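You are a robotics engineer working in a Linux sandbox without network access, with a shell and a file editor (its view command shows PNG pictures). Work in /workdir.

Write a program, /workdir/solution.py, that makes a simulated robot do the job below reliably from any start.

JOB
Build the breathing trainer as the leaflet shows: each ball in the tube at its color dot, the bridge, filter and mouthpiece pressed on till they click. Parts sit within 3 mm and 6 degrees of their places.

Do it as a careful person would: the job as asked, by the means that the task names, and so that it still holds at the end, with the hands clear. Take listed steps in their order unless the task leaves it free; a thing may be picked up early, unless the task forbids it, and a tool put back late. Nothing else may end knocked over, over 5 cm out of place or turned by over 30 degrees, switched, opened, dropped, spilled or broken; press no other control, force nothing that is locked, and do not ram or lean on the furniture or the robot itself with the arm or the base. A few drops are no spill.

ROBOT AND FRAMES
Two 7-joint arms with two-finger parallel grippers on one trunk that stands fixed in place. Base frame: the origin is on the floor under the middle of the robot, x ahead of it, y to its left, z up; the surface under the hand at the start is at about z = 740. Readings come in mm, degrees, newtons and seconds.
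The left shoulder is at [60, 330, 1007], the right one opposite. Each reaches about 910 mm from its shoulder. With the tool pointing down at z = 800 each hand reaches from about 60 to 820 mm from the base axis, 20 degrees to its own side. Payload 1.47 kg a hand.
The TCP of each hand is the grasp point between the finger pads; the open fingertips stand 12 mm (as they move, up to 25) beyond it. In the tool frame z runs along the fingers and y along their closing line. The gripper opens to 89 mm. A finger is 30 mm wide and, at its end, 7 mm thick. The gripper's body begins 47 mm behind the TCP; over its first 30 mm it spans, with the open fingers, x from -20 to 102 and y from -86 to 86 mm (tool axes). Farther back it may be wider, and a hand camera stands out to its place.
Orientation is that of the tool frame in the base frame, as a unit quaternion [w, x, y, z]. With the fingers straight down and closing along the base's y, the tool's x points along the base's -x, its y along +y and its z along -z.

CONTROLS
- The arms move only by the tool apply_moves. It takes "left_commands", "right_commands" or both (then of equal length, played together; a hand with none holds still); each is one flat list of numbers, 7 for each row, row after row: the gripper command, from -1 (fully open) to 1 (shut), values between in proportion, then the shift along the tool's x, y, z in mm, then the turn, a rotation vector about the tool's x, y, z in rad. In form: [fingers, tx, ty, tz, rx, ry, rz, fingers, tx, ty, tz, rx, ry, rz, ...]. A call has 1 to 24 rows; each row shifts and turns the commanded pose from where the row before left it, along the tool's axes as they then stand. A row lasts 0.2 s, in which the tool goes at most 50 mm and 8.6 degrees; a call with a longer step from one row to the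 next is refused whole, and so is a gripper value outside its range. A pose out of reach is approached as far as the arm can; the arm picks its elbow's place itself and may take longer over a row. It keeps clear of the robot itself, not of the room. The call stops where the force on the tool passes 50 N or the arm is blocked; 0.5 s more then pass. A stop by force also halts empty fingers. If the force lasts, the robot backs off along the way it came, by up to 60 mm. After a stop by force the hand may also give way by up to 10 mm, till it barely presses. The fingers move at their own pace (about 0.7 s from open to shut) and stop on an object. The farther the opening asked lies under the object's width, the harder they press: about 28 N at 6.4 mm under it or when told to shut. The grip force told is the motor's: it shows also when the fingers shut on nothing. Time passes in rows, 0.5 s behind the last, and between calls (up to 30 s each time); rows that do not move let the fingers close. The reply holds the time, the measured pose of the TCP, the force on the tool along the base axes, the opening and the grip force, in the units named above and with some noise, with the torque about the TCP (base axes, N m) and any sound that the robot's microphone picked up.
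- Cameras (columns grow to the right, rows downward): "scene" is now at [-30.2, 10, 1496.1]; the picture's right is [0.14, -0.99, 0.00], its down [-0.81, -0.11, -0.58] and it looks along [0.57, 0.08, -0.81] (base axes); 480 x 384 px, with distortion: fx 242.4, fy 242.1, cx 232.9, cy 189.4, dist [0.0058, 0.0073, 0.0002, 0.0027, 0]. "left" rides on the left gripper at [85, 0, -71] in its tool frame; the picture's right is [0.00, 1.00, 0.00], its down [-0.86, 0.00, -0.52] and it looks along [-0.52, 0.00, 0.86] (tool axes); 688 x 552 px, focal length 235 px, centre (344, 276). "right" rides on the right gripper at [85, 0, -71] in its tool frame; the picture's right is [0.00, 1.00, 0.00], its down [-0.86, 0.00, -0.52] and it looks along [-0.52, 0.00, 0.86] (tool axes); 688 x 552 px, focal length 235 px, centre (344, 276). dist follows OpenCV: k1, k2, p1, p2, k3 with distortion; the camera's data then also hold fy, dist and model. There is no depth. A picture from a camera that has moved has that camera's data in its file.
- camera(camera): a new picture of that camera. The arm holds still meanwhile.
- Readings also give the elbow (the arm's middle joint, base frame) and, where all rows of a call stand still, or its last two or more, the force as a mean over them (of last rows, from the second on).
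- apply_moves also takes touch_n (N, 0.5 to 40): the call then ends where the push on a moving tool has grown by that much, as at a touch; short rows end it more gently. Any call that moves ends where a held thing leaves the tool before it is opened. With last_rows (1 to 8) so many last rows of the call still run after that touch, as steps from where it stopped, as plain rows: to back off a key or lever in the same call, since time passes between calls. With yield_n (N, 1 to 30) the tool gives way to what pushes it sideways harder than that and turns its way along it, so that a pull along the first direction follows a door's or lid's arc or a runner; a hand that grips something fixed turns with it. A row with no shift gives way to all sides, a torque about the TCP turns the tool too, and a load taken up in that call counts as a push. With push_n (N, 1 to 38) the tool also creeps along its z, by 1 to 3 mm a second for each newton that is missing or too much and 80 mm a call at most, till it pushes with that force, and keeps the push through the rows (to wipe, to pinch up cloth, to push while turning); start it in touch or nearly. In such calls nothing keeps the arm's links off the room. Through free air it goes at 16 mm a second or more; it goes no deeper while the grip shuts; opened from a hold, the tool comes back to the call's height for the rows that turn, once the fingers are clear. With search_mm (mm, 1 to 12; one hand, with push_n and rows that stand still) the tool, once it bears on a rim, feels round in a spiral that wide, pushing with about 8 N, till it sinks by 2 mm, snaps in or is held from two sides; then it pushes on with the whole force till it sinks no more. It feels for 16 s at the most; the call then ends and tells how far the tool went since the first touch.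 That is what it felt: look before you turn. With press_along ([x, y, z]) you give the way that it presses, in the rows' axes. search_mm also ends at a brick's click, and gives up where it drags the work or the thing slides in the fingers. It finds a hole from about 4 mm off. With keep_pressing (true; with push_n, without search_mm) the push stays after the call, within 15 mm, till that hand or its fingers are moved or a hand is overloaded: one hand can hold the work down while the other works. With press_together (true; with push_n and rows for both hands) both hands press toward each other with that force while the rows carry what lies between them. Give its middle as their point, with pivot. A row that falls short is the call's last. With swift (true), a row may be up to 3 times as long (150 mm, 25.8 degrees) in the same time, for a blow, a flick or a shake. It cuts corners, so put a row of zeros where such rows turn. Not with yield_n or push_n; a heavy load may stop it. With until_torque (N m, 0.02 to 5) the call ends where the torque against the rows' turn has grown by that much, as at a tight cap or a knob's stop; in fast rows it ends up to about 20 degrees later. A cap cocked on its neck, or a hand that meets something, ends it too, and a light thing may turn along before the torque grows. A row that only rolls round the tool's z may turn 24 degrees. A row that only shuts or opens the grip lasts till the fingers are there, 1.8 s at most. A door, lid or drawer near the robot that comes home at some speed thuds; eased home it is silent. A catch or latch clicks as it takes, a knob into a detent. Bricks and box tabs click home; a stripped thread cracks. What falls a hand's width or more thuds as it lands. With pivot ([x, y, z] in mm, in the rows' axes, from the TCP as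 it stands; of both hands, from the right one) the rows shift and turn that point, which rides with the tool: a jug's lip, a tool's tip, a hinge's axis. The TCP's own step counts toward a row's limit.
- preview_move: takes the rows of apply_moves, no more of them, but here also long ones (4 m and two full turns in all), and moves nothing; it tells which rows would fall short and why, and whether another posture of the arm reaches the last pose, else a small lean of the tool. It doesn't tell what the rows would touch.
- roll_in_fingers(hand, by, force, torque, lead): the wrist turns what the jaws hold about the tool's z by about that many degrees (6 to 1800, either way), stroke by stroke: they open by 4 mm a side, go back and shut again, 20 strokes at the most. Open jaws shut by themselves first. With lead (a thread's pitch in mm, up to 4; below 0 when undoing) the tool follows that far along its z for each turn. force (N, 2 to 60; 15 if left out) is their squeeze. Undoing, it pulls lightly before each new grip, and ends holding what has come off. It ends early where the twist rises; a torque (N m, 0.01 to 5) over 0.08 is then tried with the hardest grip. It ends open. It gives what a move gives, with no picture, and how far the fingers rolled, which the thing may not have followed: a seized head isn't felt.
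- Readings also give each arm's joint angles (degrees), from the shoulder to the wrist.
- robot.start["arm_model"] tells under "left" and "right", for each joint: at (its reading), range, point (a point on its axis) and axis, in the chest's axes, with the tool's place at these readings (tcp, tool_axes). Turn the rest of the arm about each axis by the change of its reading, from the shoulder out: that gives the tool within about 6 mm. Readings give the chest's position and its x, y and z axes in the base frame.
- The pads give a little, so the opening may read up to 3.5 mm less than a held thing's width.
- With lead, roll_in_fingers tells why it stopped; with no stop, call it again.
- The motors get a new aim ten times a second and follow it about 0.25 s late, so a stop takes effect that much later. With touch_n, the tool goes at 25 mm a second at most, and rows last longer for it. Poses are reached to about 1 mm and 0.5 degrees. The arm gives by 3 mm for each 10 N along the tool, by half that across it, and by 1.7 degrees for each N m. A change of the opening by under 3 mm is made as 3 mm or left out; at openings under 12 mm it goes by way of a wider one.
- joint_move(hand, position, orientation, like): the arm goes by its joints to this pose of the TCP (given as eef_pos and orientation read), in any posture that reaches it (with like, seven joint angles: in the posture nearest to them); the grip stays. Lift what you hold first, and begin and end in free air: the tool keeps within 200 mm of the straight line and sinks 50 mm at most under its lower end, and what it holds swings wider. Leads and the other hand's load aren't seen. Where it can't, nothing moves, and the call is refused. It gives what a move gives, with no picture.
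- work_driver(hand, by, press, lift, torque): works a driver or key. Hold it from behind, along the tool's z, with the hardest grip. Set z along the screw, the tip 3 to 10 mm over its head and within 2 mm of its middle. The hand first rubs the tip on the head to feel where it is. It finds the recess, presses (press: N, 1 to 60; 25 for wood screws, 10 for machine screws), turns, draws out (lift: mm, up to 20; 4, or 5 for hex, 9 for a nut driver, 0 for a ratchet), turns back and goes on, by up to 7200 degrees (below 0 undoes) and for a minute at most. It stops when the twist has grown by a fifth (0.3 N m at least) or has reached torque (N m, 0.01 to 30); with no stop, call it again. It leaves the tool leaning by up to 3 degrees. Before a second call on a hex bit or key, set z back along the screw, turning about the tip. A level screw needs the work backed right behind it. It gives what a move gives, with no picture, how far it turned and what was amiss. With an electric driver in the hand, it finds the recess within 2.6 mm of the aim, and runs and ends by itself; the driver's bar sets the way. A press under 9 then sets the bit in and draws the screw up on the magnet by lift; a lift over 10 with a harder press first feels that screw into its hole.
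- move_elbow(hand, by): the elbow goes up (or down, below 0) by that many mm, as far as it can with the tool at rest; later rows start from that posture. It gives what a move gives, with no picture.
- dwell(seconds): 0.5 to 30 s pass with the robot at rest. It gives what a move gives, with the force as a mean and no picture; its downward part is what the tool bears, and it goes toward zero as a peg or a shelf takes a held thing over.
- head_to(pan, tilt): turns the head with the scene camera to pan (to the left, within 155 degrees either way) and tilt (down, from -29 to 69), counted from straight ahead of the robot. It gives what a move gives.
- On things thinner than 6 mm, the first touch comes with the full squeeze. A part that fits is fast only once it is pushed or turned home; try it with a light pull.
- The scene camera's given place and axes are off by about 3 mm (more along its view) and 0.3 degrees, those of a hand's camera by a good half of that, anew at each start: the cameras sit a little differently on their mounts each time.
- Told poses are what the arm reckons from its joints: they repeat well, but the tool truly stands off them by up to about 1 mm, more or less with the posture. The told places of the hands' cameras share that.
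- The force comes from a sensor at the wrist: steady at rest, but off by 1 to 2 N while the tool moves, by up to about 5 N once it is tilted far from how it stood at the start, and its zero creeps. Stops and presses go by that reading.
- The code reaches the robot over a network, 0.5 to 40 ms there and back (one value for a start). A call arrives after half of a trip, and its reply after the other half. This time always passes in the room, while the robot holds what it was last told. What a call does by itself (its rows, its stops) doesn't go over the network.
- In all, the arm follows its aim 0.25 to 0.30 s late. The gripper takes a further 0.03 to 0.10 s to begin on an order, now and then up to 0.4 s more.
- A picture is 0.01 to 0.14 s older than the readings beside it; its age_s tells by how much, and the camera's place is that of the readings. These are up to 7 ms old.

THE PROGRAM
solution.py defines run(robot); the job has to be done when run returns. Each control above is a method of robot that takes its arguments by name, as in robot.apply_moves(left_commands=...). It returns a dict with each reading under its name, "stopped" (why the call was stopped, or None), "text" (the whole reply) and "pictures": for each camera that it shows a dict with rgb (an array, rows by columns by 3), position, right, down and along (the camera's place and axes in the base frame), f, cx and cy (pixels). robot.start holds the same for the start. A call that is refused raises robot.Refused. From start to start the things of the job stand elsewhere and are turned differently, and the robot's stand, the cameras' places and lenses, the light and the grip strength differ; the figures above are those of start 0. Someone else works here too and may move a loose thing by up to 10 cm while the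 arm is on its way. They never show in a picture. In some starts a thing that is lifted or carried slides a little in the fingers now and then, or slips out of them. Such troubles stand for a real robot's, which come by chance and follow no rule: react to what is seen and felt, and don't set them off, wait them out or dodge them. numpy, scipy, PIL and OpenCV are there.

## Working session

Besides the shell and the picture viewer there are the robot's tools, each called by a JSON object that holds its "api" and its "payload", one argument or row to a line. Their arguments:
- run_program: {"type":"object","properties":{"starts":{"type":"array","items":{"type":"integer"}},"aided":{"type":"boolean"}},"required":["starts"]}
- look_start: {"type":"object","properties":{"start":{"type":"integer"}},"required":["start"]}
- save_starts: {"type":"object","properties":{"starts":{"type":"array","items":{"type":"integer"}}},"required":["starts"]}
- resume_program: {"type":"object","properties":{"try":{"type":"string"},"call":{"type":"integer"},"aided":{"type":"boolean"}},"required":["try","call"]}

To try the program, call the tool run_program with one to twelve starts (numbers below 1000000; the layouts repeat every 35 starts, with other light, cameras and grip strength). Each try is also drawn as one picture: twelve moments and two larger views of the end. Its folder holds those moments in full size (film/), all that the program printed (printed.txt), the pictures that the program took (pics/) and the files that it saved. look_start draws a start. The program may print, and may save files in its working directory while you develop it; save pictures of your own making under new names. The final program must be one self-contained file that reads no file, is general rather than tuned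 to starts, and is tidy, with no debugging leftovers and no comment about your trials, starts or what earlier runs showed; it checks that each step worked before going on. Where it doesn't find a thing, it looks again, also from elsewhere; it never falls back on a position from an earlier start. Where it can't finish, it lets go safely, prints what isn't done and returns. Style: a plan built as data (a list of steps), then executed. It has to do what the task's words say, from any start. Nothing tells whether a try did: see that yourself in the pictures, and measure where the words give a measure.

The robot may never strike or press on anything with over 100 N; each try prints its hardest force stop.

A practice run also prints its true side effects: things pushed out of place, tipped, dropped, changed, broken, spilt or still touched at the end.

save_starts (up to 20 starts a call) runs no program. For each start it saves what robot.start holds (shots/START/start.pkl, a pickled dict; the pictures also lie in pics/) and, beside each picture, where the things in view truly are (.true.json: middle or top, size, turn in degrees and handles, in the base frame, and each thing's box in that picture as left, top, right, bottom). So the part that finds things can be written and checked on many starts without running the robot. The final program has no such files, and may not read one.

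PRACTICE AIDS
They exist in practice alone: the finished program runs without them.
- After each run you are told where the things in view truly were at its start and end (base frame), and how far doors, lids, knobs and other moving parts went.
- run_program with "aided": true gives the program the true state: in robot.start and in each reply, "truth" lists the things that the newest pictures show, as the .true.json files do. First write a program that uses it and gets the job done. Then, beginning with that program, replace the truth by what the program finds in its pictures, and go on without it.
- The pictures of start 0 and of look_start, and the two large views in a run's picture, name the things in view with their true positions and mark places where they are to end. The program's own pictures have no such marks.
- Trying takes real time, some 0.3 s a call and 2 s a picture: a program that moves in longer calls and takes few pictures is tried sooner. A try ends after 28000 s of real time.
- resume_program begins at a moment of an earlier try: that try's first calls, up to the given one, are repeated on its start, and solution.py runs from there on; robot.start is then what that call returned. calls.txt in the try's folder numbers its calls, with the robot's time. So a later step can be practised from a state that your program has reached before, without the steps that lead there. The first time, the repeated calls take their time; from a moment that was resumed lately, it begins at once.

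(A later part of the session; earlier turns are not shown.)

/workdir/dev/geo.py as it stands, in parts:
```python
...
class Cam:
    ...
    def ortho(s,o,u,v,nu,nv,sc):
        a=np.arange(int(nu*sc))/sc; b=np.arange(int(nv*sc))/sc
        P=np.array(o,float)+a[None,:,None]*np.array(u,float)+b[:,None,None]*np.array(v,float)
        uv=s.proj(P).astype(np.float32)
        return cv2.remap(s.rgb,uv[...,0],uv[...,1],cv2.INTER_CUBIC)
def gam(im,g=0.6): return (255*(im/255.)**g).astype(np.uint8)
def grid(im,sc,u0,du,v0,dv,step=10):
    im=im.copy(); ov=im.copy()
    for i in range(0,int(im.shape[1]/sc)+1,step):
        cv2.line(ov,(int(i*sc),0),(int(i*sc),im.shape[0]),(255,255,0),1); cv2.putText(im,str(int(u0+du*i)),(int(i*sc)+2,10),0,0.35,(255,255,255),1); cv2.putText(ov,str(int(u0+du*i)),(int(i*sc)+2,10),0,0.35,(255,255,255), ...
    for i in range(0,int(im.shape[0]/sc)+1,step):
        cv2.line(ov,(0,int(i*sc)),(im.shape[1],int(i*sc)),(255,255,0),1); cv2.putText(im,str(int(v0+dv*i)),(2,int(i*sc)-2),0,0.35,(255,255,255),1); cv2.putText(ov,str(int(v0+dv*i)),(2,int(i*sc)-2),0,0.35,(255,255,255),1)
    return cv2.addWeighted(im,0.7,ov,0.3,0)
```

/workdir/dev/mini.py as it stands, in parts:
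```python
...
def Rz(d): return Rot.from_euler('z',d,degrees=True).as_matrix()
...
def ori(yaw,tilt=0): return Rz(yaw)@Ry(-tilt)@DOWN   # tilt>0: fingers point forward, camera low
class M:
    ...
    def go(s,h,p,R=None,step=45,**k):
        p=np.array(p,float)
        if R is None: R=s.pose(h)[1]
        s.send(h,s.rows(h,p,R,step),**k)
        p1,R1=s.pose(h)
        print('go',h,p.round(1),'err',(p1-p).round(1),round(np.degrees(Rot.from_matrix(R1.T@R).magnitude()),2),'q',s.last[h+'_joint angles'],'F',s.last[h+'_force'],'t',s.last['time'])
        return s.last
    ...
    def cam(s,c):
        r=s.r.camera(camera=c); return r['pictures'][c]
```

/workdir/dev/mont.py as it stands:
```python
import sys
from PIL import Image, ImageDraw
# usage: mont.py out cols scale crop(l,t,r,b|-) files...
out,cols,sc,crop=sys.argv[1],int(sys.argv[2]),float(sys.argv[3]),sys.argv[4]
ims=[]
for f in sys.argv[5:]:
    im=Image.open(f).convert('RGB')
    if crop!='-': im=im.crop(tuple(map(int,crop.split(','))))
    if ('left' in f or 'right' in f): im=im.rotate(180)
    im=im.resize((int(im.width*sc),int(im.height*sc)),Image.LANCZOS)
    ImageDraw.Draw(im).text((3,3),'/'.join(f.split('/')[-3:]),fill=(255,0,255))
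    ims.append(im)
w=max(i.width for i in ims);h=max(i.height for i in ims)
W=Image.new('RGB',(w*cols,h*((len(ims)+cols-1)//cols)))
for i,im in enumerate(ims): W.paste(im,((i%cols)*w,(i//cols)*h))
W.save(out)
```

View /tmp/a.png

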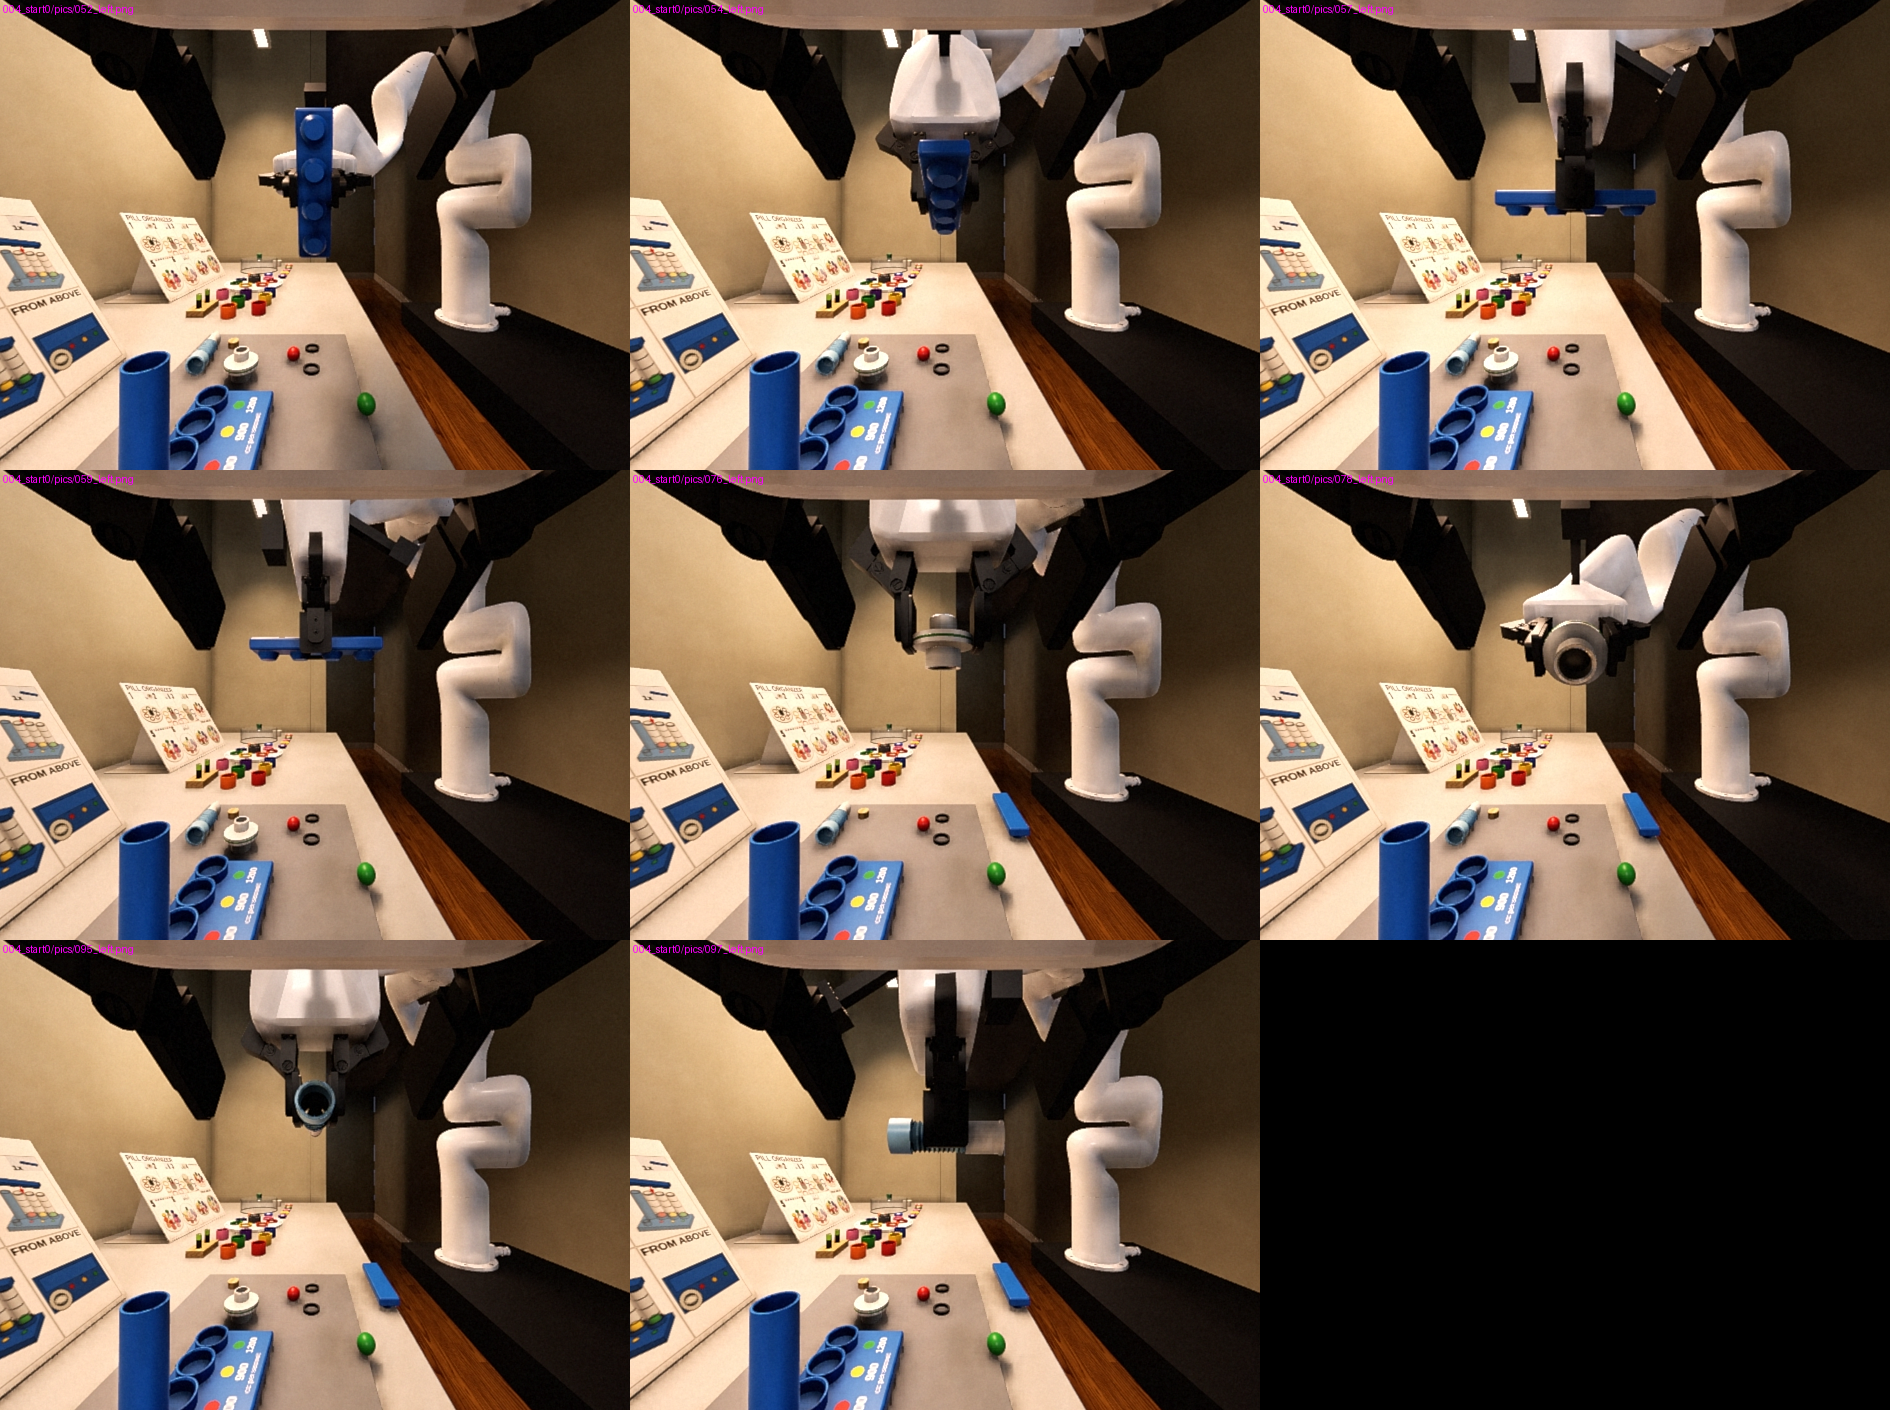

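View /tmp/b.png

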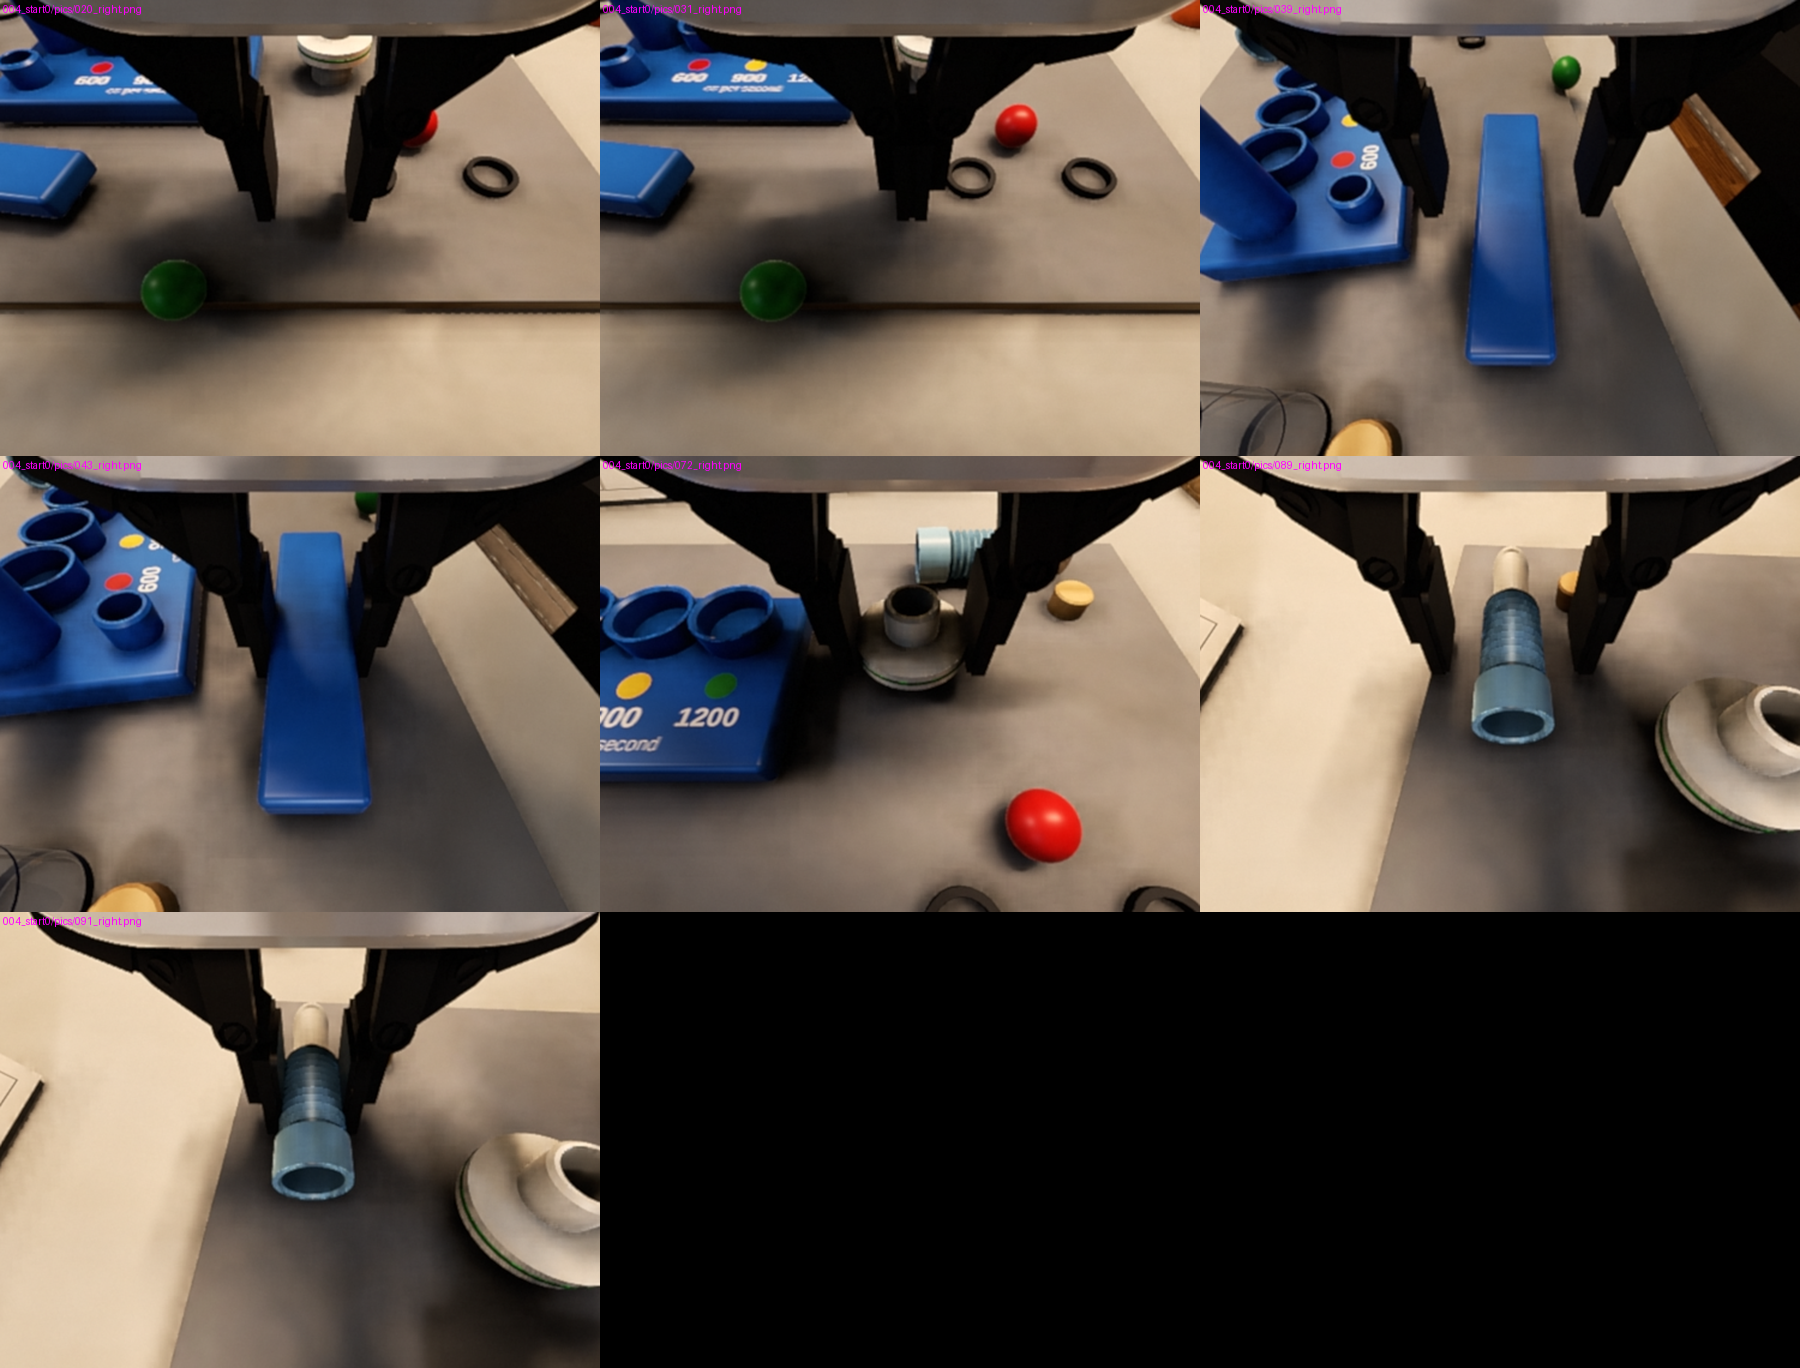

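```bash
cd /workdir; cat > /tmp/t.py <<'E'
import sys; sys.path.insert(0,'dev')
from geo import *
P='runs/004_start0/pics/'
ims=[]
for n,y,z0 in [('076_left',50,1045),('097_left',50,1025),('059_left',-20,1055)]:
    c=Cam(P+n)
    ims.append(grid(gam(c.ortho([494,y,z0],[-1,0,0],[0,0,-1],160,70,6)),6,80,-1,25,-1))
c=Cam(P+'059_left')
ims.append(grid(gam(c.ortho([574,-20,1190],[-1,0,0],[0,0,-1],320,140,3)),3,160,-1,160,-1,20))
Image.fromarray(np.vstack([np.hstack(ims[:2]),np.hstack(ims[2:])])).save('/tmp/a.png')
E
python3 /tmp/t.py
```

```text
(no output)
```

View /tmp/a.png

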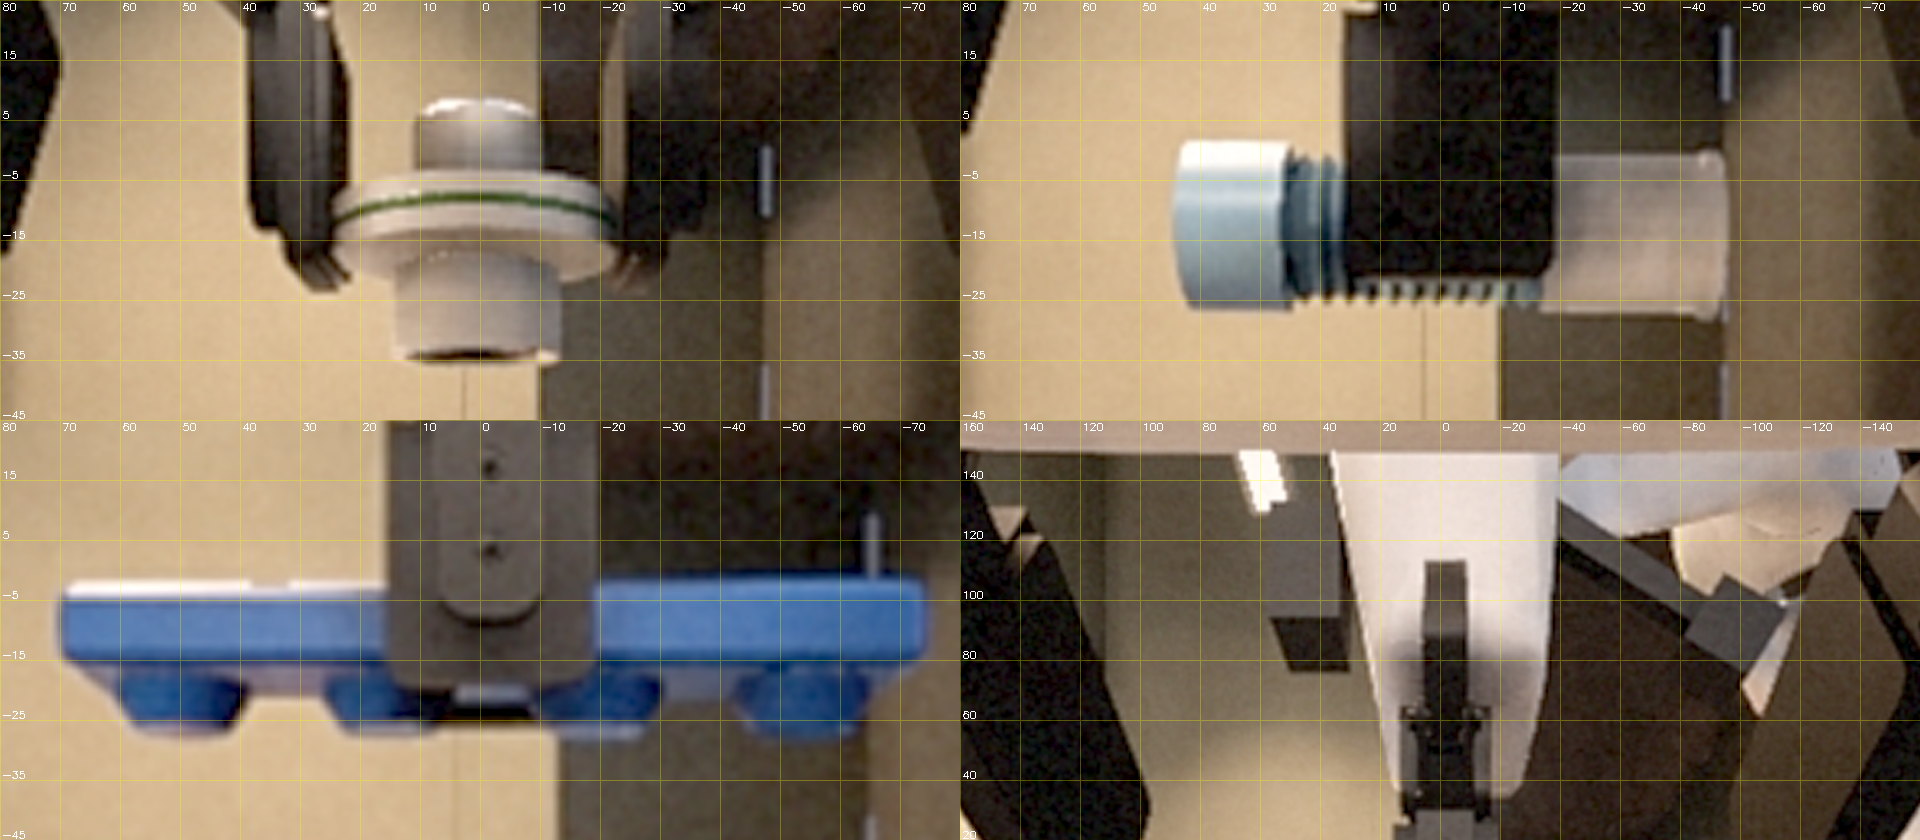

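```bash
cd /workdir
cat dev/mini.py > solution.py; cat >> solution.py <<'E'
import pickle
def run(robot):
    m=M(robot)
    R='right';L='left'
    T={t['name']:t for t in robot.start['truth']}
    b=np.array(T['trainer base']['centre'])
    log=[]
    def shot(h):
        p=m.cam(h); log.append((h,{k:v for k,v in m.last.items() if k!='pictures'},p))
    for h,o,sg in ((R,L,-1),(L,R,1)):
        m.go(o,[350,b[1]-sg*350,1050],ori(0))
        for yaw,d,z in [(0,(0,-20),1000),(0,(0,-20),920),(0,(-40,-20),840),(0,(-40,-20),920),(45,(0,-20),920),(90,(-20,-20),920),(90,(-20,-60),920),(135,(-20,-20),920),(180,(-20,-20),920),(180,(-60,-20),1000),(270,(-20,-20),920),(180,(-20,-20),1000),(90,(-20,-20),1000),(0,(0,-20),1000)]:
            m.go(h,[b[0]+d[0],b[1]+d[1],z],ori(sg*yaw)); shot(h)
        if h==R and 'breathing trainer leaflet' in T:
            l=T['breathing trainer leaflet']; c=np.array(l['centre']); yaw=l['yaw']+90
            p=c+Rz(yaw)@[-125,-130,0]; p[2]=850
            m.go(h,[p[0],p[1],1000],ori(yaw,10)); m.go(h,p,ori(yaw,20)); shot(h)
            m.go(h,[p[0]-30,p[1],1000],ori(0))
    pickle.dump((b,log),open('log.pkl','wb'))
E
```

```text
(no output)
```

{"api": "run_program", "payload": {
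  "starts": [0,1,2],
  "aided": true
}}

```text
start 0: the program ran to its end; ended at 66 s after 62 calls; force stops 0; side effects: none; picture: runs/005_start0/film.png
truly, at the start (base frame, mm): air tube middle [621.0, 177.0, 801.0], turned 4.0 degrees; float ball middle [449.0, -146.0, 760.0], turned -169.0 degrees; air tube middle [520.0, 240.0, 801.0], turned -90.0 degrees; float ball middle [441.0, 233.0, 760.0], turned 74.0 degrees; air tube middle [504.0, 161.0, 801.0], turned 31.0 degrees; float ball middle [356.0, -40.0, 760.0], turned -176.0 degrees; top bridge middle [414.0, 82.0, 759.0], turned 82.0 degrees; air filter middle [519.0, -105.0, 768.0], turned 35.0 degrees; hose mouthpiece middle [590.0, -151.0, 762.0], turned -86.0 degrees; trainer base middle [508.0, 20.0, 809.0], turned -90.0 degrees; trainer kit board middle [490.0, 20.0, 750.0], turned -90.0 degrees; day cup middle [560.0, -374.0, 755.0], turned -90.0 degrees; day cup middle [630.0, -353.0, 755.0], turned -90.0 degrees; breathing trainer leaflet middle [801.0, 51.0, 873.0], turned -83.0 degrees; timer battery middle [710.0, -367.0, 769.0], turned -90.0 degrees; day cup middle [560.0, -447.0, 755.0], turned -90.0 degrees
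truly, at the end (base frame, mm): air tube middle [621.0, 177.0, 801.0], turned 4.0 degrees; float ball middle [449.0, -146.0, 760.0], turned -169.0 degrees; air tube middle [520.0, 240.0, 801.0], turned -90.0 degrees; float ball middle [441.0, 233.0, 760.0], turned 74.0 degrees; air tube middle [504.0, 161.0, 801.0], turned 31.0 degrees; float ball middle [356.0, -40.0, 760.0], turned -176.0 degrees; top bridge middle [414.0, 82.0, 759.0], turned 82.0 degrees; air filter middle [519.0, -105.0, 768.0], turned 35.0 degrees; hose mouthpiece middle [590.0, -151.0, 762.0], turned -86.0 degrees; trainer base middle [508.0, 20.0, 809.0], turned -90.0 degrees; trainer kit board middle [490.0, 20.0, 750.0], turned -90.0 degrees; breathing trainer leaflet middle [801.0, 51.0, 873.0], turned -83.0 degrees; day cup middle [560.0, -374.0, 755.0], turned -90.0 degrees; day cup middle [560.0, -447.0, 755.0], turned -90.0 degrees; day cup middle [630.0, -353.0, 755.0], turned -90.0 degrees; day cup middle [560.0, -520.0, 755.0], turned -90.0 degrees
000.] err [-0.9 -0.3  0.5] 0.3 q [48.4, 12.4, -12.1, 96.4, 2.9, 71.2, -54.6] F [-0.2, -0.3, 0.0] t 24.1
go right [ 508.    0. 1000.] err [ 0.3 -0.   0.3] 0.28 q [37.8, 15.8, -1.6, 91.5, 0.3, 72.6, -143.9] F [0.1, -0.2, 0.2] t 27.1
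go right [ 692.8  -93.3 1000. ] err [-0.7  0.2 -0.3] 0.55 q [25.6, 34.4, -6.9, 66.8, 2.2, 69.5, -167.4] F [0.0, 0.4, 0.0] t 28.8
go right [692.8 -93.3 850. ] err [ 0.  -1.1 -1. ] 0.42 q [29.6, 35.1, -9.5, 95.4, -0.6, 30.6, -163.8] F [0.1, 0.0, -0.2] t 30.3
go right [ 662.8  -93.3 1000. ] err [ 0.4  0.1 -0.1] 0.16 q [24.7, 38.7, -5.9, 57.0, 3.9, 84.5, -160.3] F [0.1, -0.1, -0.2] t 32.5
go right [ 350. -330. 1050.] err [0.1 0.9 0.3] 0.16 q [22.5, -39.2, -16.1, 135.6, -10.0, 82.7, -168.8] F [-0.2, 0.1, -0.1] t 35.8
go left [ 508.    0. 1000.] err [-0.7  0.7 -0.1] 0.11 q [59.6, 17.3, -27.5, 91.7, 8.3, 73.0, -149.2] F [0.1, -0.1, 0.1] t 39.1
go left [508.   0. 920.] err [ 1.2  0.6 -0.2] 0.36 q [61.2, 21.2, -28.6, 100.2, 11.0, 61.5, -151.0] F [0.2, 0.0, 0.3] t 40.2
go left [468.   0. 840.] err [-0.2 -1.3 -0.5] 0.11 q [64.4, 21.8, -27.3, 113.7, 13.5, 47.5, -150.3] F [0.1, 0.0, 0.3] t 42.0
go left [468.   0. 920.] err [-0.9  0.8  0. ] 0.23 q [64.7, 14.2, -27.9, 109.1, 7.9, 58.5, -146.6] F [0.3, 0.4, 0.2] t 43.0
go left [508.   0. 920.] err [ 0.5 -0.5 -0.1] 0.33 q [66.0, 22.5, -34.5, 99.8, 14.3, 62.4, -108.2] F [0.1, 0.1, 0.1] t 45.0
go left [488.   0. 920.] err [0.3 0.  0. ] 0.18 q [75.3, 20.5, -42.6, 104.6, 15.6, 60.8, -63.0] F [0.3, -0.2, -0.1] t 46.8
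go left [488. -40. 920.] err [-0.4  0.7 -0.3] 0.11 q [74.3, 25.3, -39.7, 97.9, 17.6, 63.2, -60.7] F [0.2, 0.1, 0.3] t 48.6
go left [488.   0. 920.] err [-0.2  0.3 -0.6] 0.14 q [82.3, 23.6, -51.4, 104.2, 20.8, 62.2, -21.5] F [0.1, -0.3, -0.2] t 50.4
go left [488.   0. 920.] err [-0.2 -1.3  0.1] 0.26 q [88.2, 27.5, -59.2, 103.6, 26.2, 64.0, 19.8] F [0.2, 0.1, 0.1] t 53.0
go left [ 448.    0. 1000.] err [ 0.  -0.   0.4] 0.58 q [100.7, 14.0, -66.4, 103.7, 13.4, 70.8, 30.9] F [-0.1, -0.3, 0.1] t 54.1
go left [488.   0. 920.] err [-0.1  0.2 -0.4] 0.4 q [96.3, 38.4, -73.3, 102.2, 39.0, 70.3, 101.6] F [0.2, 0.0, 0.1] t 57.1
go left [ 488.    0. 1000.] err [-0.4 -0.6  0.6] 0.36 q [87.8, 22.0, -59.9, 95.1, 19.5, 74.5, 24.0] F [0.2, -0.2, 0.0] t 60.1
go left [ 488.    0. 1000.] err [-0.1  0.7 -0.9] 0.11 q [78.0, 17.3, -46.8, 95.8, 13.3, 72.7, -61.6] F [0.5, 0.3, 0.1] t 63.1
go left [ 508.    0. 1000.] err [ 0.4 -0.2  0. ] 0.26 q [64.2, 18.6, -33.2, 91.0, 10.6, 73.7, -150.4] F [0.1, 0.0, 0.1] t 66.2

start 1: the program ran to its end; ended at 61 s after 62 calls; force stops 0; side effects: none; picture: runs/005_start1/film.png
truly, at the start (base frame, mm): air tube middle [454.0, 241.0, 801.0], turned -141.0 degrees; float ball middle [215.0, -108.0, 751.0], turned 139.0 degrees; air tube middle [402.0, 323.0, 801.0], turned -161.0 degrees; float ball middle [340.0, 332.0, 760.0], turned 158.0 degrees; air tube middle [379.0, 244.0, 801.0], turned -8.0 degrees; float ball middle [240.0, -6.0, 751.0], turned -37.0 degrees; top bridge middle [310.0, 120.0, 759.0], turned 81.0 degrees; air filter middle [405.0, -20.0, 768.0], turned -90.0 degrees; hose mouthpiece middle [500.0, -52.0, 762.0], turned 55.0 degrees; trainer base middle [408.0, 120.0, 809.0], turned -90.0 degrees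; trainer kit board middle [390.0, 120.0, 750.0], turned -90.0 degrees; breathing trainer leaflet middle [706.0, 42.0, 873.0], turned -105.0 degrees; day cup middle [460.0, -274.0, 755.0], turned -90.0 degrees; day cup middle [530.0, -253.0, 755.0], turned -90.0 degrees
truly, at the end (base frame, mm): air tube middle [454.0, 241.0, 801.0], turned -141.0 degrees; float ball middle [215.0, -108.0, 751.0], turned 139.0 degrees; air tube middle [402.0, 323.0, 801.0], turned -161.0 degrees; float ball middle [340.0, 332.0, 760.0], turned 158.0 degrees; air tube middle [379.0, 244.0, 801.0], turned -8.0 degrees; float ball middle [240.0, -6.0, 751.0], turned -37.0 degrees; top bridge middle [310.0, 120.0, 759.0], turned 81.0 degrees; air filter middle [405.0, -20.0, 768.0], turned -90.0 degrees; hose mouthpiece middle [500.0, -52.0, 762.0], turned 55.0 degrees; trainer base middle [408.0, 120.0, 809.0], turned -90.0 degrees; trainer kit board middle [390.0, 120.0, 750.0], turned -90.0 degrees; day cup middle [460.0, -274.0, 755.0], turned -90.0 degrees; day cup middle [460.0, -347.0, 755.0], turned -90.0 degrees; breathing trainer leaflet middle [706.0, 42.0, 873.0], turned -105.0 degrees; day cup middle [530.0, -253.0, 755.0], turned -90.0 degrees; day cup middle [530.0, -325.0, 755.0], turned -90.0 degrees
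 95.1, 0.3, 72.2, -37.4] F [0.1, -0.3, 0.2] t 25.5
go right [ 408.  100. 1000.] err [-0.3  0.5 -0.1] 0.11 q [47.0, 15.1, 4.7, 92.5, -1.2, 72.3, -128.1] F [0.0, -0.1, -0.2] t 28.5
go right [ 551.6  -51.2 1000. ] err [ 0.2 -0.7  0.1] 0.3 q [35.5, 11.9, -3.8, 98.8, -7.0, 62.5, -130.4] F [0.0, -0.4, -0.3] t 30.1
go right [551.6 -51.2 850. ] err [-0.   0.5 -0.4] 0.38 q [42.6, 19.4, -10.0, 117.5, -23.0, 31.9, -112.9] F [0.4, -0.7, -0.7] t 31.6
go right [ 521.6  -51.2 1000. ] err [ 0.3 -1.  -0.2] 0.5 q [31.6, 12.1, -0.8, 96.6, 0.4, 71.1, -149.5] F [0.2, -0.2, 0.0] t 33.8
go right [ 350. -230. 1050.] err [-1.   1.   0.3] 0.23 q [29.2, -34.4, -7.4, 133.8, -4.3, 80.5, -156.1] F [0.1, -0.2, 0.5] t 35.7
go left [ 408.  100. 1000.] err [0.4 1.  0. ] 0.11 q [-60.9, -57.2, 65.8, 119.0, 50.1, 92.2, 172.1] F [0.3, 0.1, -0.4] t 38.9
go left [408. 100. 920.] err [-0.2 -1.4  0. ] 0.0 q [-60.3, -59.9, 74.4, 127.4, 57.1, 83.1, 170.2] F [0.7, -0.2, -0.2] t 40.7
go left [368. 100. 840.] err [-0.6  0.8 -0.6] 0.16 q [-53.3, -64.2, 82.0, 139.0, 66.9, 75.7, 168.8] F [0.3, 0.2, -0.6] t 41.7
go left [368. 100. 920.] err [ 0.5 -0.3  0.5] 0.16 q [-51.7, -62.9, 69.8, 133.6, 57.1, 84.6, 171.4] F [0.9, 0.3, -0.4] t 42.7
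go left [408. 100. 920.] err [-22.4   1.2   0.8] 25.78 q [-85.4, -116.0, 47.9, 127.8, 88.1, 137.9, 175.3] F [0.4, 0.2, 0.1] t 44.0
go left [388. 100. 920.] err [-2.1  2.1  0.4] 70.3 q [-85.6, -115.6, 48.1, 127.5, 87.8, 138.0, 175.5] F [0.2, 0.3, -0.1] t 44.8
go left [388.  60. 920.] err [-2.4 43.1  1.6] 70.3 q [-85.7, -115.4, 48.0, 127.5, 87.5, 138.0, 175.2] F [0.5, 0.1, -0.1] t 45.6
go left [388. 100. 920.] err [-2.4  3.9  1.6] 114.83 q [-86.0, -115.1, 48.1, 127.2, 87.2, 138.2, 175.4] F [0.4, 0.4, -0.4] t 46.4
go left [388. 100. 920.] err [-2.5  5.   2.8] 159.83 q [-86.1, -115.0, 48.0, 127.2, 87.0, 138.2, 175.1] F [0.8, 0.3, -0.1] t 47.3
go left [ 348.  100. 1000.] err [ 36.5   5.9 -77.2] 159.27 q [-86.0, -115.1, 47.9, 127.1, 86.5, 138.2, 175.5] F [0.2, 0.5, -0.2] t 48.1
go left [388. 100. 920.] err [-0.2 -0.5  0.1] 0.51 q [-68.3, -90.2, 64.2, 128.3, 73.6, 110.2, 70.1] F [0.2, 0.1, -0.2] t 51.5
go left [ 388.  100. 1000.] err [-0.1 -0.8  0.3] 0.2 q [-65.3, -72.7, 60.0, 120.5, 59.0, 105.1, -14.6] F [0.0, 0.1, -0.3] t 54.5
go left [ 388.  100. 1000.] err [-0.5  0.8  0.2] 0.16 q [-55.0, -56.1, 63.4, 122.4, 47.9, 90.9, -95.9] F [0.7, -0.6, -0.2] t 57.6
go left [ 408.  100. 1000.] err [0.2 0.2 0.6] 0.16 q [-40.6, -28.8, 62.9, 121.9, 26.5, 74.1, -168.9] F [0.6, 0.2, -0.4] t 60.8

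start 2: the program ran to its end; ended at 64 s after 62 calls; force stops 0; side effects: none; picture: runs/005_start2/film.png
truly, at the start (base frame, mm): air tube middle [534.0, 66.0, 801.0], turned -135.0 degrees; float ball middle [337.0, -203.0, 760.0], turned 123.0 degrees; air tube middle [470.0, 190.0, 801.0], turned -90.0 degrees; float ball middle [326.0, 166.0, 760.0], turned -104.0 degrees; air tube middle [430.0, 83.0, 801.0], turned 88.0 degrees; float ball middle [291.0, -112.0, 751.0], turned 63.0 degrees; top bridge middle [351.0, 36.0, 759.0], turned -100.0 degrees; air filter middle [410.0, -160.0, 768.0], turned -166.0 degrees; hose mouthpiece middle [533.0, -205.0, 762.0], turned 110.0 degrees; trainer base middle [458.0, -30.0, 809.0], turned -90.0 degrees; trainer kit board middle [440.0, -30.0, 750.0], turned -90.0 degrees; breathing trainer leaflet middle [778.0, 75.0, 873.0], turned -97.0 degrees
truly, at the end (base frame, mm): air tube middle [534.0, 66.0, 801.0], turned -135.0 degrees; float ball middle [337.0, -203.0, 760.0], turned 123.0 degrees; air tube middle [470.0, 190.0, 801.0], turned -90.0 degrees; float ball middle [326.0, 166.0, 760.0], turned -104.0 degrees; air tube middle [430.0, 83.0, 801.0], turned 88.0 degrees; float ball middle [291.0, -112.0, 751.0], turned 63.0 degrees; top bridge middle [351.0, 36.0, 759.0], turned -100.0 degrees; air filter middle [410.0, -160.0, 768.0], turned -166.0 degrees; hose mouthpiece middle [533.0, -205.0, 762.0], turned 110.0 degrees; trainer base middle [458.0, -30.0, 809.0], turned -90.0 degrees; trainer kit board middle [440.0, -30.0, 750.0], turned -90.0 degrees; day cup middle [510.0, -424.0, 755.0], turned -90.0 degrees; day cup middle [510.0, -497.0, 755.0], turned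 -90.0 degrees; day cup middle [580.0, -403.0, 755.0], turned -90.0 degrees; breathing trainer leaflet middle [778.0, 75.0, 873.0], turned -97.0 degrees; day cup middle [580.0, -475.0, 755.0], turned -90.0 degrees
0. 1000.] err [ 0.3 -0.3  0.1] 0.3 q [44.5, -1.2, -8.1, 112.9, 0.0, 68.0, -53.3] F [0.0, -0.1, 0.1] t 24.3
go right [ 458.  -50. 1000.] err [-0.5 -0.7 -0.5] 0.11 q [41.7, 2.0, -6.7, 109.2, 0.3, 68.8, -145.0] F [0.0, 0.1, 0.1] t 27.3
go right [ 638.1  -38.8 1000. ] err [0.  0.1 0.3] 0.19 q [38.1, 29.1, -13.1, 75.2, 0.5, 68.1, -146.0] F [0.1, 0.1, 0.4] t 29.6
go right [638.1 -38.8 850. ] err [ 0.9  0.5 -0.3] 0.15 q [43.6, 32.5, -16.6, 99.8, -5.9, 32.9, -137.8] F [-0.1, 0.0, 0.9] t 31.8
go right [ 608.1  -38.8 1000. ] err [-1.2  0.4 -2.8] 0.16 q [33.2, 30.3, -7.5, 71.0, 3.9, 78.9, -154.1] F [0.0, 0.0, -0.9] t 33.1
go right [ 350. -380. 1050.] err [1.  1.4 3.4] 0.0 q [29.5, -42.3, -27.1, 134.0, -17.9, 85.3, -169.7] F [-0.2, 0.0, 0.1] t 36.5
go left [ 458.  -50. 1000.] err [-0.4 -0.8  0.8] 0.16 q [62.2, 15.6, -21.4, 92.8, 5.8, 72.8, -140.1] F [-0.3, 0.1, 0.6] t 38.8
go left [458. -50. 920.] err [-0.4  0.8 -1.4] 0.0 q [63.8, 18.8, -22.8, 102.6, 8.3, 60.2, -142.0] F [-0.2, 0.4, 0.1] t 39.9
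go left [418. -50. 840.] err [ 0.6 -0.6  0.7] 0.11 q [65.1, 20.0, -19.6, 114.5, 9.0, 46.8, -139.6] F [0.1, 0.5, -0.1] t 41.0
go left [418. -50. 920.] err [-0.2  0.9 -0.1] 0.11 q [64.9, 12.9, -19.6, 109.7, 5.0, 58.1, -136.9] F [0.4, -0.1, -0.6] t 42.0
go left [458. -50. 920.] err [-1.1  0.2 -0.2] 0.35 q [67.9, 19.5, -27.5, 102.3, 10.5, 60.8, -98.5] F [-0.1, 0.2, -0.1] t 44.6
go left [438. -50. 920.] err [ 0.3  0.1 -0.2] 0.41 q [76.6, 17.9, -34.9, 105.9, 11.4, 59.8, -53.0] F [-0.3, 0.2, 0.2] t 46.4
go left [438. -90. 920.] err [ 1.   0.2 -0.2] 0.41 q [75.3, 23.8, -32.3, 97.6, 14.1, 62.9, -51.1] F [-0.5, 0.4, -0.1] t 47.1
go left [438. -50. 920.] err [-1.1  0.1 -0.4] 0.23 q [82.6, 19.0, -41.7, 106.2, 14.4, 60.0, -9.9] F [0.0, 0.4, -0.1] t 48.9
go left [438. -50. 920.] err [ 0.1 -0.9  0.8] 0.26 q [88.2, 21.8, -48.9, 105.0, 18.8, 61.7, 32.3] F [0.2, 0.3, 0.2] t 50.7
go left [ 398.  -50. 1000.] err [0.4 0.6 0.1] 0.26 q [95.6, 9.4, -50.7, 104.0, 7.7, 70.1, 42.5] F [-0.1, 0.0, -0.1] t 51.8
go left [438. -50. 920.] err [ 0.5  0.1 -0.5] 0.36 q [97.9, 28.1, -61.9, 104.4, 27.6, 64.5, 116.3] F [-0.2, 0.5, -0.2] t 54.8
go left [ 438.  -50. 1000.] err [-0.3  0.3 -0.5] 0.28 q [87.2, 16.1, -48.0, 97.2, 12.5, 72.0, 36.3] F [0.1, -0.1, -0.1] t 57.8
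go left [ 438.  -50. 1000.] err [-0.5  0.1 -0.4] 0.26 q [79.0, 14.3, -38.4, 97.1, 9.5, 71.7, -51.5] F [0.1, 0.0, 0.2] t 60.8
go left [ 458.  -50. 1000.] err [ 0.1  0.1 -0.1] 0.23 q [67.6, 16.3, -28.0, 93.0, 8.0, 72.8, -141.8] F [0.2, 0.0, -0.1] t 63.7
```

```bash
cd /workdir; ls runs/005_start0 ; f=$(ls runs/005_start0/pics/*_right.png | tail -1); g=$(ls runs/005_start2/pics/*_right.png | tail -1); python3 dev/mont.py /tmp/a.png 2 2.2 140,130,540,400 $f $g
cat > /tmp/t.py <<'E'
import pickle,sys,numpy as np,cv2
from scipy.optimize import least_squares
from scipy.spatial.transform import Rotation as Rot
sys.path.insert(0,'dev')
for s in range(35):
    d=pickle.load(open(f'shots/{s}/start.pkl','rb'))
    print(s,np.round(d['left_joint angles']).astype(int),np.round(d['right_joint angles']).astype(int),d['pictures']['left']['f'],d['pictures']['right']['f'],d['pictures']['left']['rgb'].shape,d['pictures']['scene']['f'],np.round(d['left_orientation'],1),np.round(d['right_orientation'],1))
E
python3 /tmp/t.py | sed 's/  */ /g'
```

```text
calls.txt
film
film.png
log.pkl
pics
printed.txt
solution.py
0 [ 53 -29 -42 129 -20 75 -160] [ 36 -7 -6 114 -1 72 -150] 235.0 235.0 (552, 688, 3) 242.4 [ 0. 0. 1. -0.] [0. 0. 1. 0.]
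1 [-58 -20 30 125 10 73 147] [ 44 2 4 100 0 78 -132] 235.0 235.0 (552, 688, 3) 187.1 [0. 0. 1. 0.] [0. 0. 1. 0.]
2 [ 59 -21 -32 119 -11 79 -148] [ 57 -19 -18 118 -6 80 -139] 235.0 235.0 (552, 688, 3) 205.0 [-0. -0. 1. 0.] [ 0. -0. 1. 0.]
3 [ 66 -26 -45 116 -18 83 -154] [ 61 -20 -21 116 -7 83 -139] 235.0 235.0 (552, 688, 3) 231.0 [ 0. -0. 1. 0.] [0. 0. 1. 0.]
4 [-27 -16 10 125 3 70 162] [ 34 12 9 88 -2 80 -137] 235.0 235.0 (552, 688, 3) 206.4 [0. 0. 1. 0.] [0. 0. 1. 0.]
5 [ 89 -25 -76 108 -25 80 -161] [ 24 4 13 107 -1 69 -143] 235.0 235.0 (552, 688, 3) 227.6 [0. 0. 1. 0.] [0. 0. 1. 0.]
6 [ 75 -44 -43 127 -28 88 -138] [ 19 2 11 105 0 72 -150] 235.0 235.0 (552, 688, 3) 220.0 [ 0. -0. 1. 0.] [ 0. -0. 1. 0.]
7 [ 82 -48 -44 124 -32 94 -134] [ 6 6 22 105 -2 70 -151] 235.0 235.0 (552, 688, 3) 228.9 [ 0. -0. 1. 0.] [-0. 0. 1. -0.]
8 [ 44 -23 -10 120 -4 83 -144] [ 89 -41 -51 122 -30 87 -132] 235.0 235.0 (552, 688, 3) 234.4 [ 0. -0. 1. -0.] [-0. 0. 1. -0.]
9 [ 81 -47 -46 127 -32 90 -134] [ 43 -14 -5 113 -1 81 -141] 235.0 235.0 (552, 688, 3) 218.7 [0. 0. 1. 0.] [0. 0. 1. 0.]
10 [ 62 -27 -23 121 -10 84 -138] [ 59 -21 -20 114 -7 86 -139] 235.0 235.0 (552, 688, 3) 243.7 [-0. 0. 1. 0.] [ 0. -0. 1. 0.]
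11 [ 84 -36 -49 122 -26 83 -136] [ 45 -16 -8 116 -2 80 -142] 235.0 235.0 (552, 688, 3) 241.3 [ 0. -0. 1. 0.] [0. 0. 1. 0.]
12 [ 82 -44 -46 122 -30 92 -134] [ 37 -7 -8 111 -1 76 -150] 235.0 235.0 (552, 688, 3) 210.4 [0. 0. 1. 0.] [0. 0. 1. 0.]
13 [-24 -10 9 123 2 67 164] [ 27 5 10 99 -1 76 -142] 235.0 235.0 (552, 688, 3) 209.7 [ 0. -0. 1. -0.] [0. 0. 1. 0.]
14 [ 36 -23 -15 117 -6 85 -157] [ 85 -24 -51 116 -18 80 -139] 235.0 235.0 (552, 688, 3) 199.6 [ 0. -0. 1. 0.] [0. 0. 1. 0.]
15 [-54 -31 47 128 23 76 162] [ 27 4 9 106 -1 70 -144] 235.0 235.0 (552, 688, 3) 206.4 [0. 0. 1. 0.] [0. 0. 1. 0.]
16 [ 76 -16 -50 113 -12 78 -150] [ 86 -45 -45 117 -30 97 -133] 235.0 235.0 (552, 688, 3) 243.5 [0. 0. 1. 0.] [ 0. 0. 1. -0.]
17 [ 73 -23 -43 122 -16 76 -144] [ 66 -18 -37 121 -11 73 -146] 235.0 235.0 (552, 688, 3) 208.9 [0. 0. 1. 0.] [ 0. -0. 1. 0.]
18 [ 36 -26 -17 128 -7 76 -157] [ 105 -28 -70 117 -27 75 -135] 235.0 235.0 (552, 688, 3) 187.6 [0. 0. 1. 0.] [ 0. -0. 1. 0.]
19 [ 45 -28 -35 126 -16 78 -164] [ 29 4 8 99 -1 77 -143] 235.0 235.0 (552, 688, 3) 197.4 [-0. 0. 1. 0.] [0. 0. 1. 0.]
20 [ 52 -19 -14 117 -4 82 -141] [ 88 -38 -54 116 -30 89 -140] 235.0 235.0 (552, 688, 3) 181.1 [0. 0. 1. 0.] [0. 0. 1. 0.]
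21 [ 83 -46 -44 121 -31 95 -134] [ 30 -5 0 112 0 74 -150] 235.0 235.0 (552, 688, 3) 217.0 [0. 0. 1. 0.] [0. 0. 1. 0.]
22 [-58 -36 45 129 25 79 156] [ 29 2 5 109 0 69 -145] 235.0 235.0 (552, 688, 3) 225.7 [0. 0. 1. 0.] [-0. 0. 1. 0.]
23 [ 70 -26 -61 113 -23 81 -164] [ 48 -18 -11 119 -4 79 -142] 235.0 235.0 (552, 688, 3) 239.4 [ 0. -0. 1. 0.] [ 0. -0. 1. 0.]
24 [ 62 -29 -24 121 -11 86 -139] [ 64 -29 -25 121 -12 86 -138] 235.0 235.0 (552, 688, 3) 249.0 [0. 0. 1. 0.] [0. 0. 1. 0.]
25 [ 29 -5 0 116 0 69 -150] [ 63 -36 -36 126 -20 85 -145] 235.0 235.0 (552, 688, 3) 222.8 [0. 0. 1. 0.] [0. 0. 1. 0.]
26 [ 38 -21 -16 126 -6 74 -155] [ 56 -11 -26 113 -5 77 -149] 235.0 235.0 (552, 688, 3) 194.6 [0. 0. 1. 0.] [0. 0. 1. 0.]
27 [ 62 -26 -23 121 -10 84 -138] [ 22 -3 3 114 0 68 -154] 235.0 235.0 (552, 688, 3) 187.7 [0. 0. 1. 0.] [ 0. -0. 1. 0.]
28 [ 38 -8 -9 110 -1 78 -151] [ 64 -34 -37 127 -20 82 -145] 235.0 235.0 (552, 688, 3) 226.9 [0. 0. 1. 0.] [0. 0. 1. 0.]
29 [ 35 -6 -19 118 -2 68 -163] [ 60 -23 -21 117 -8 84 -139] 235.0 235.0 (552, 688, 3) 189.0 [ 0. -0. 1. 0.] [ 0. -0. 1. 0.]
30 [ 61 -27 -33 116 -14 88 -148] [ 56 -20 -18 119 -6 80 -140] 235.0 235.0 (552, 688, 3) 239.6 [ 0. -0. 1. -0.] [0. 0. 1. 0.]
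31 [ 77 -38 -42 118 -25 92 -139] [ 26 -4 4 113 0 72 -149] 235.0 235.0 (552, 688, 3) 189.8 [ 0. -0. 1. 0.] [0. 0. 1. 0.]
32 [ 73 -21 -61 113 -18 78 -162] [ 48 -18 -11 117 -3 81 -142] 235.0 235.0 (552, 688, 3) 205.6 [0. 0. 1. 0.] [0. 0. 1. 0.]
33 [ 22 0 4 106 0 74 -154] [ 90 -40 -73 113 -38 83 -153] 235.0 235.0 (552, 688, 3) 206.8 [0. 0. 1. 0.] [-0. 0. 1. 0.]
34 [ 34 -31 -16 127 -8 84 -159] [ 83 -22 -52 124 -18 71 -140] 235.0 235.0 (552, 688, 3) 242.0 [-0. -0. 1. 0.] [0. 0. 1. 0.]
```

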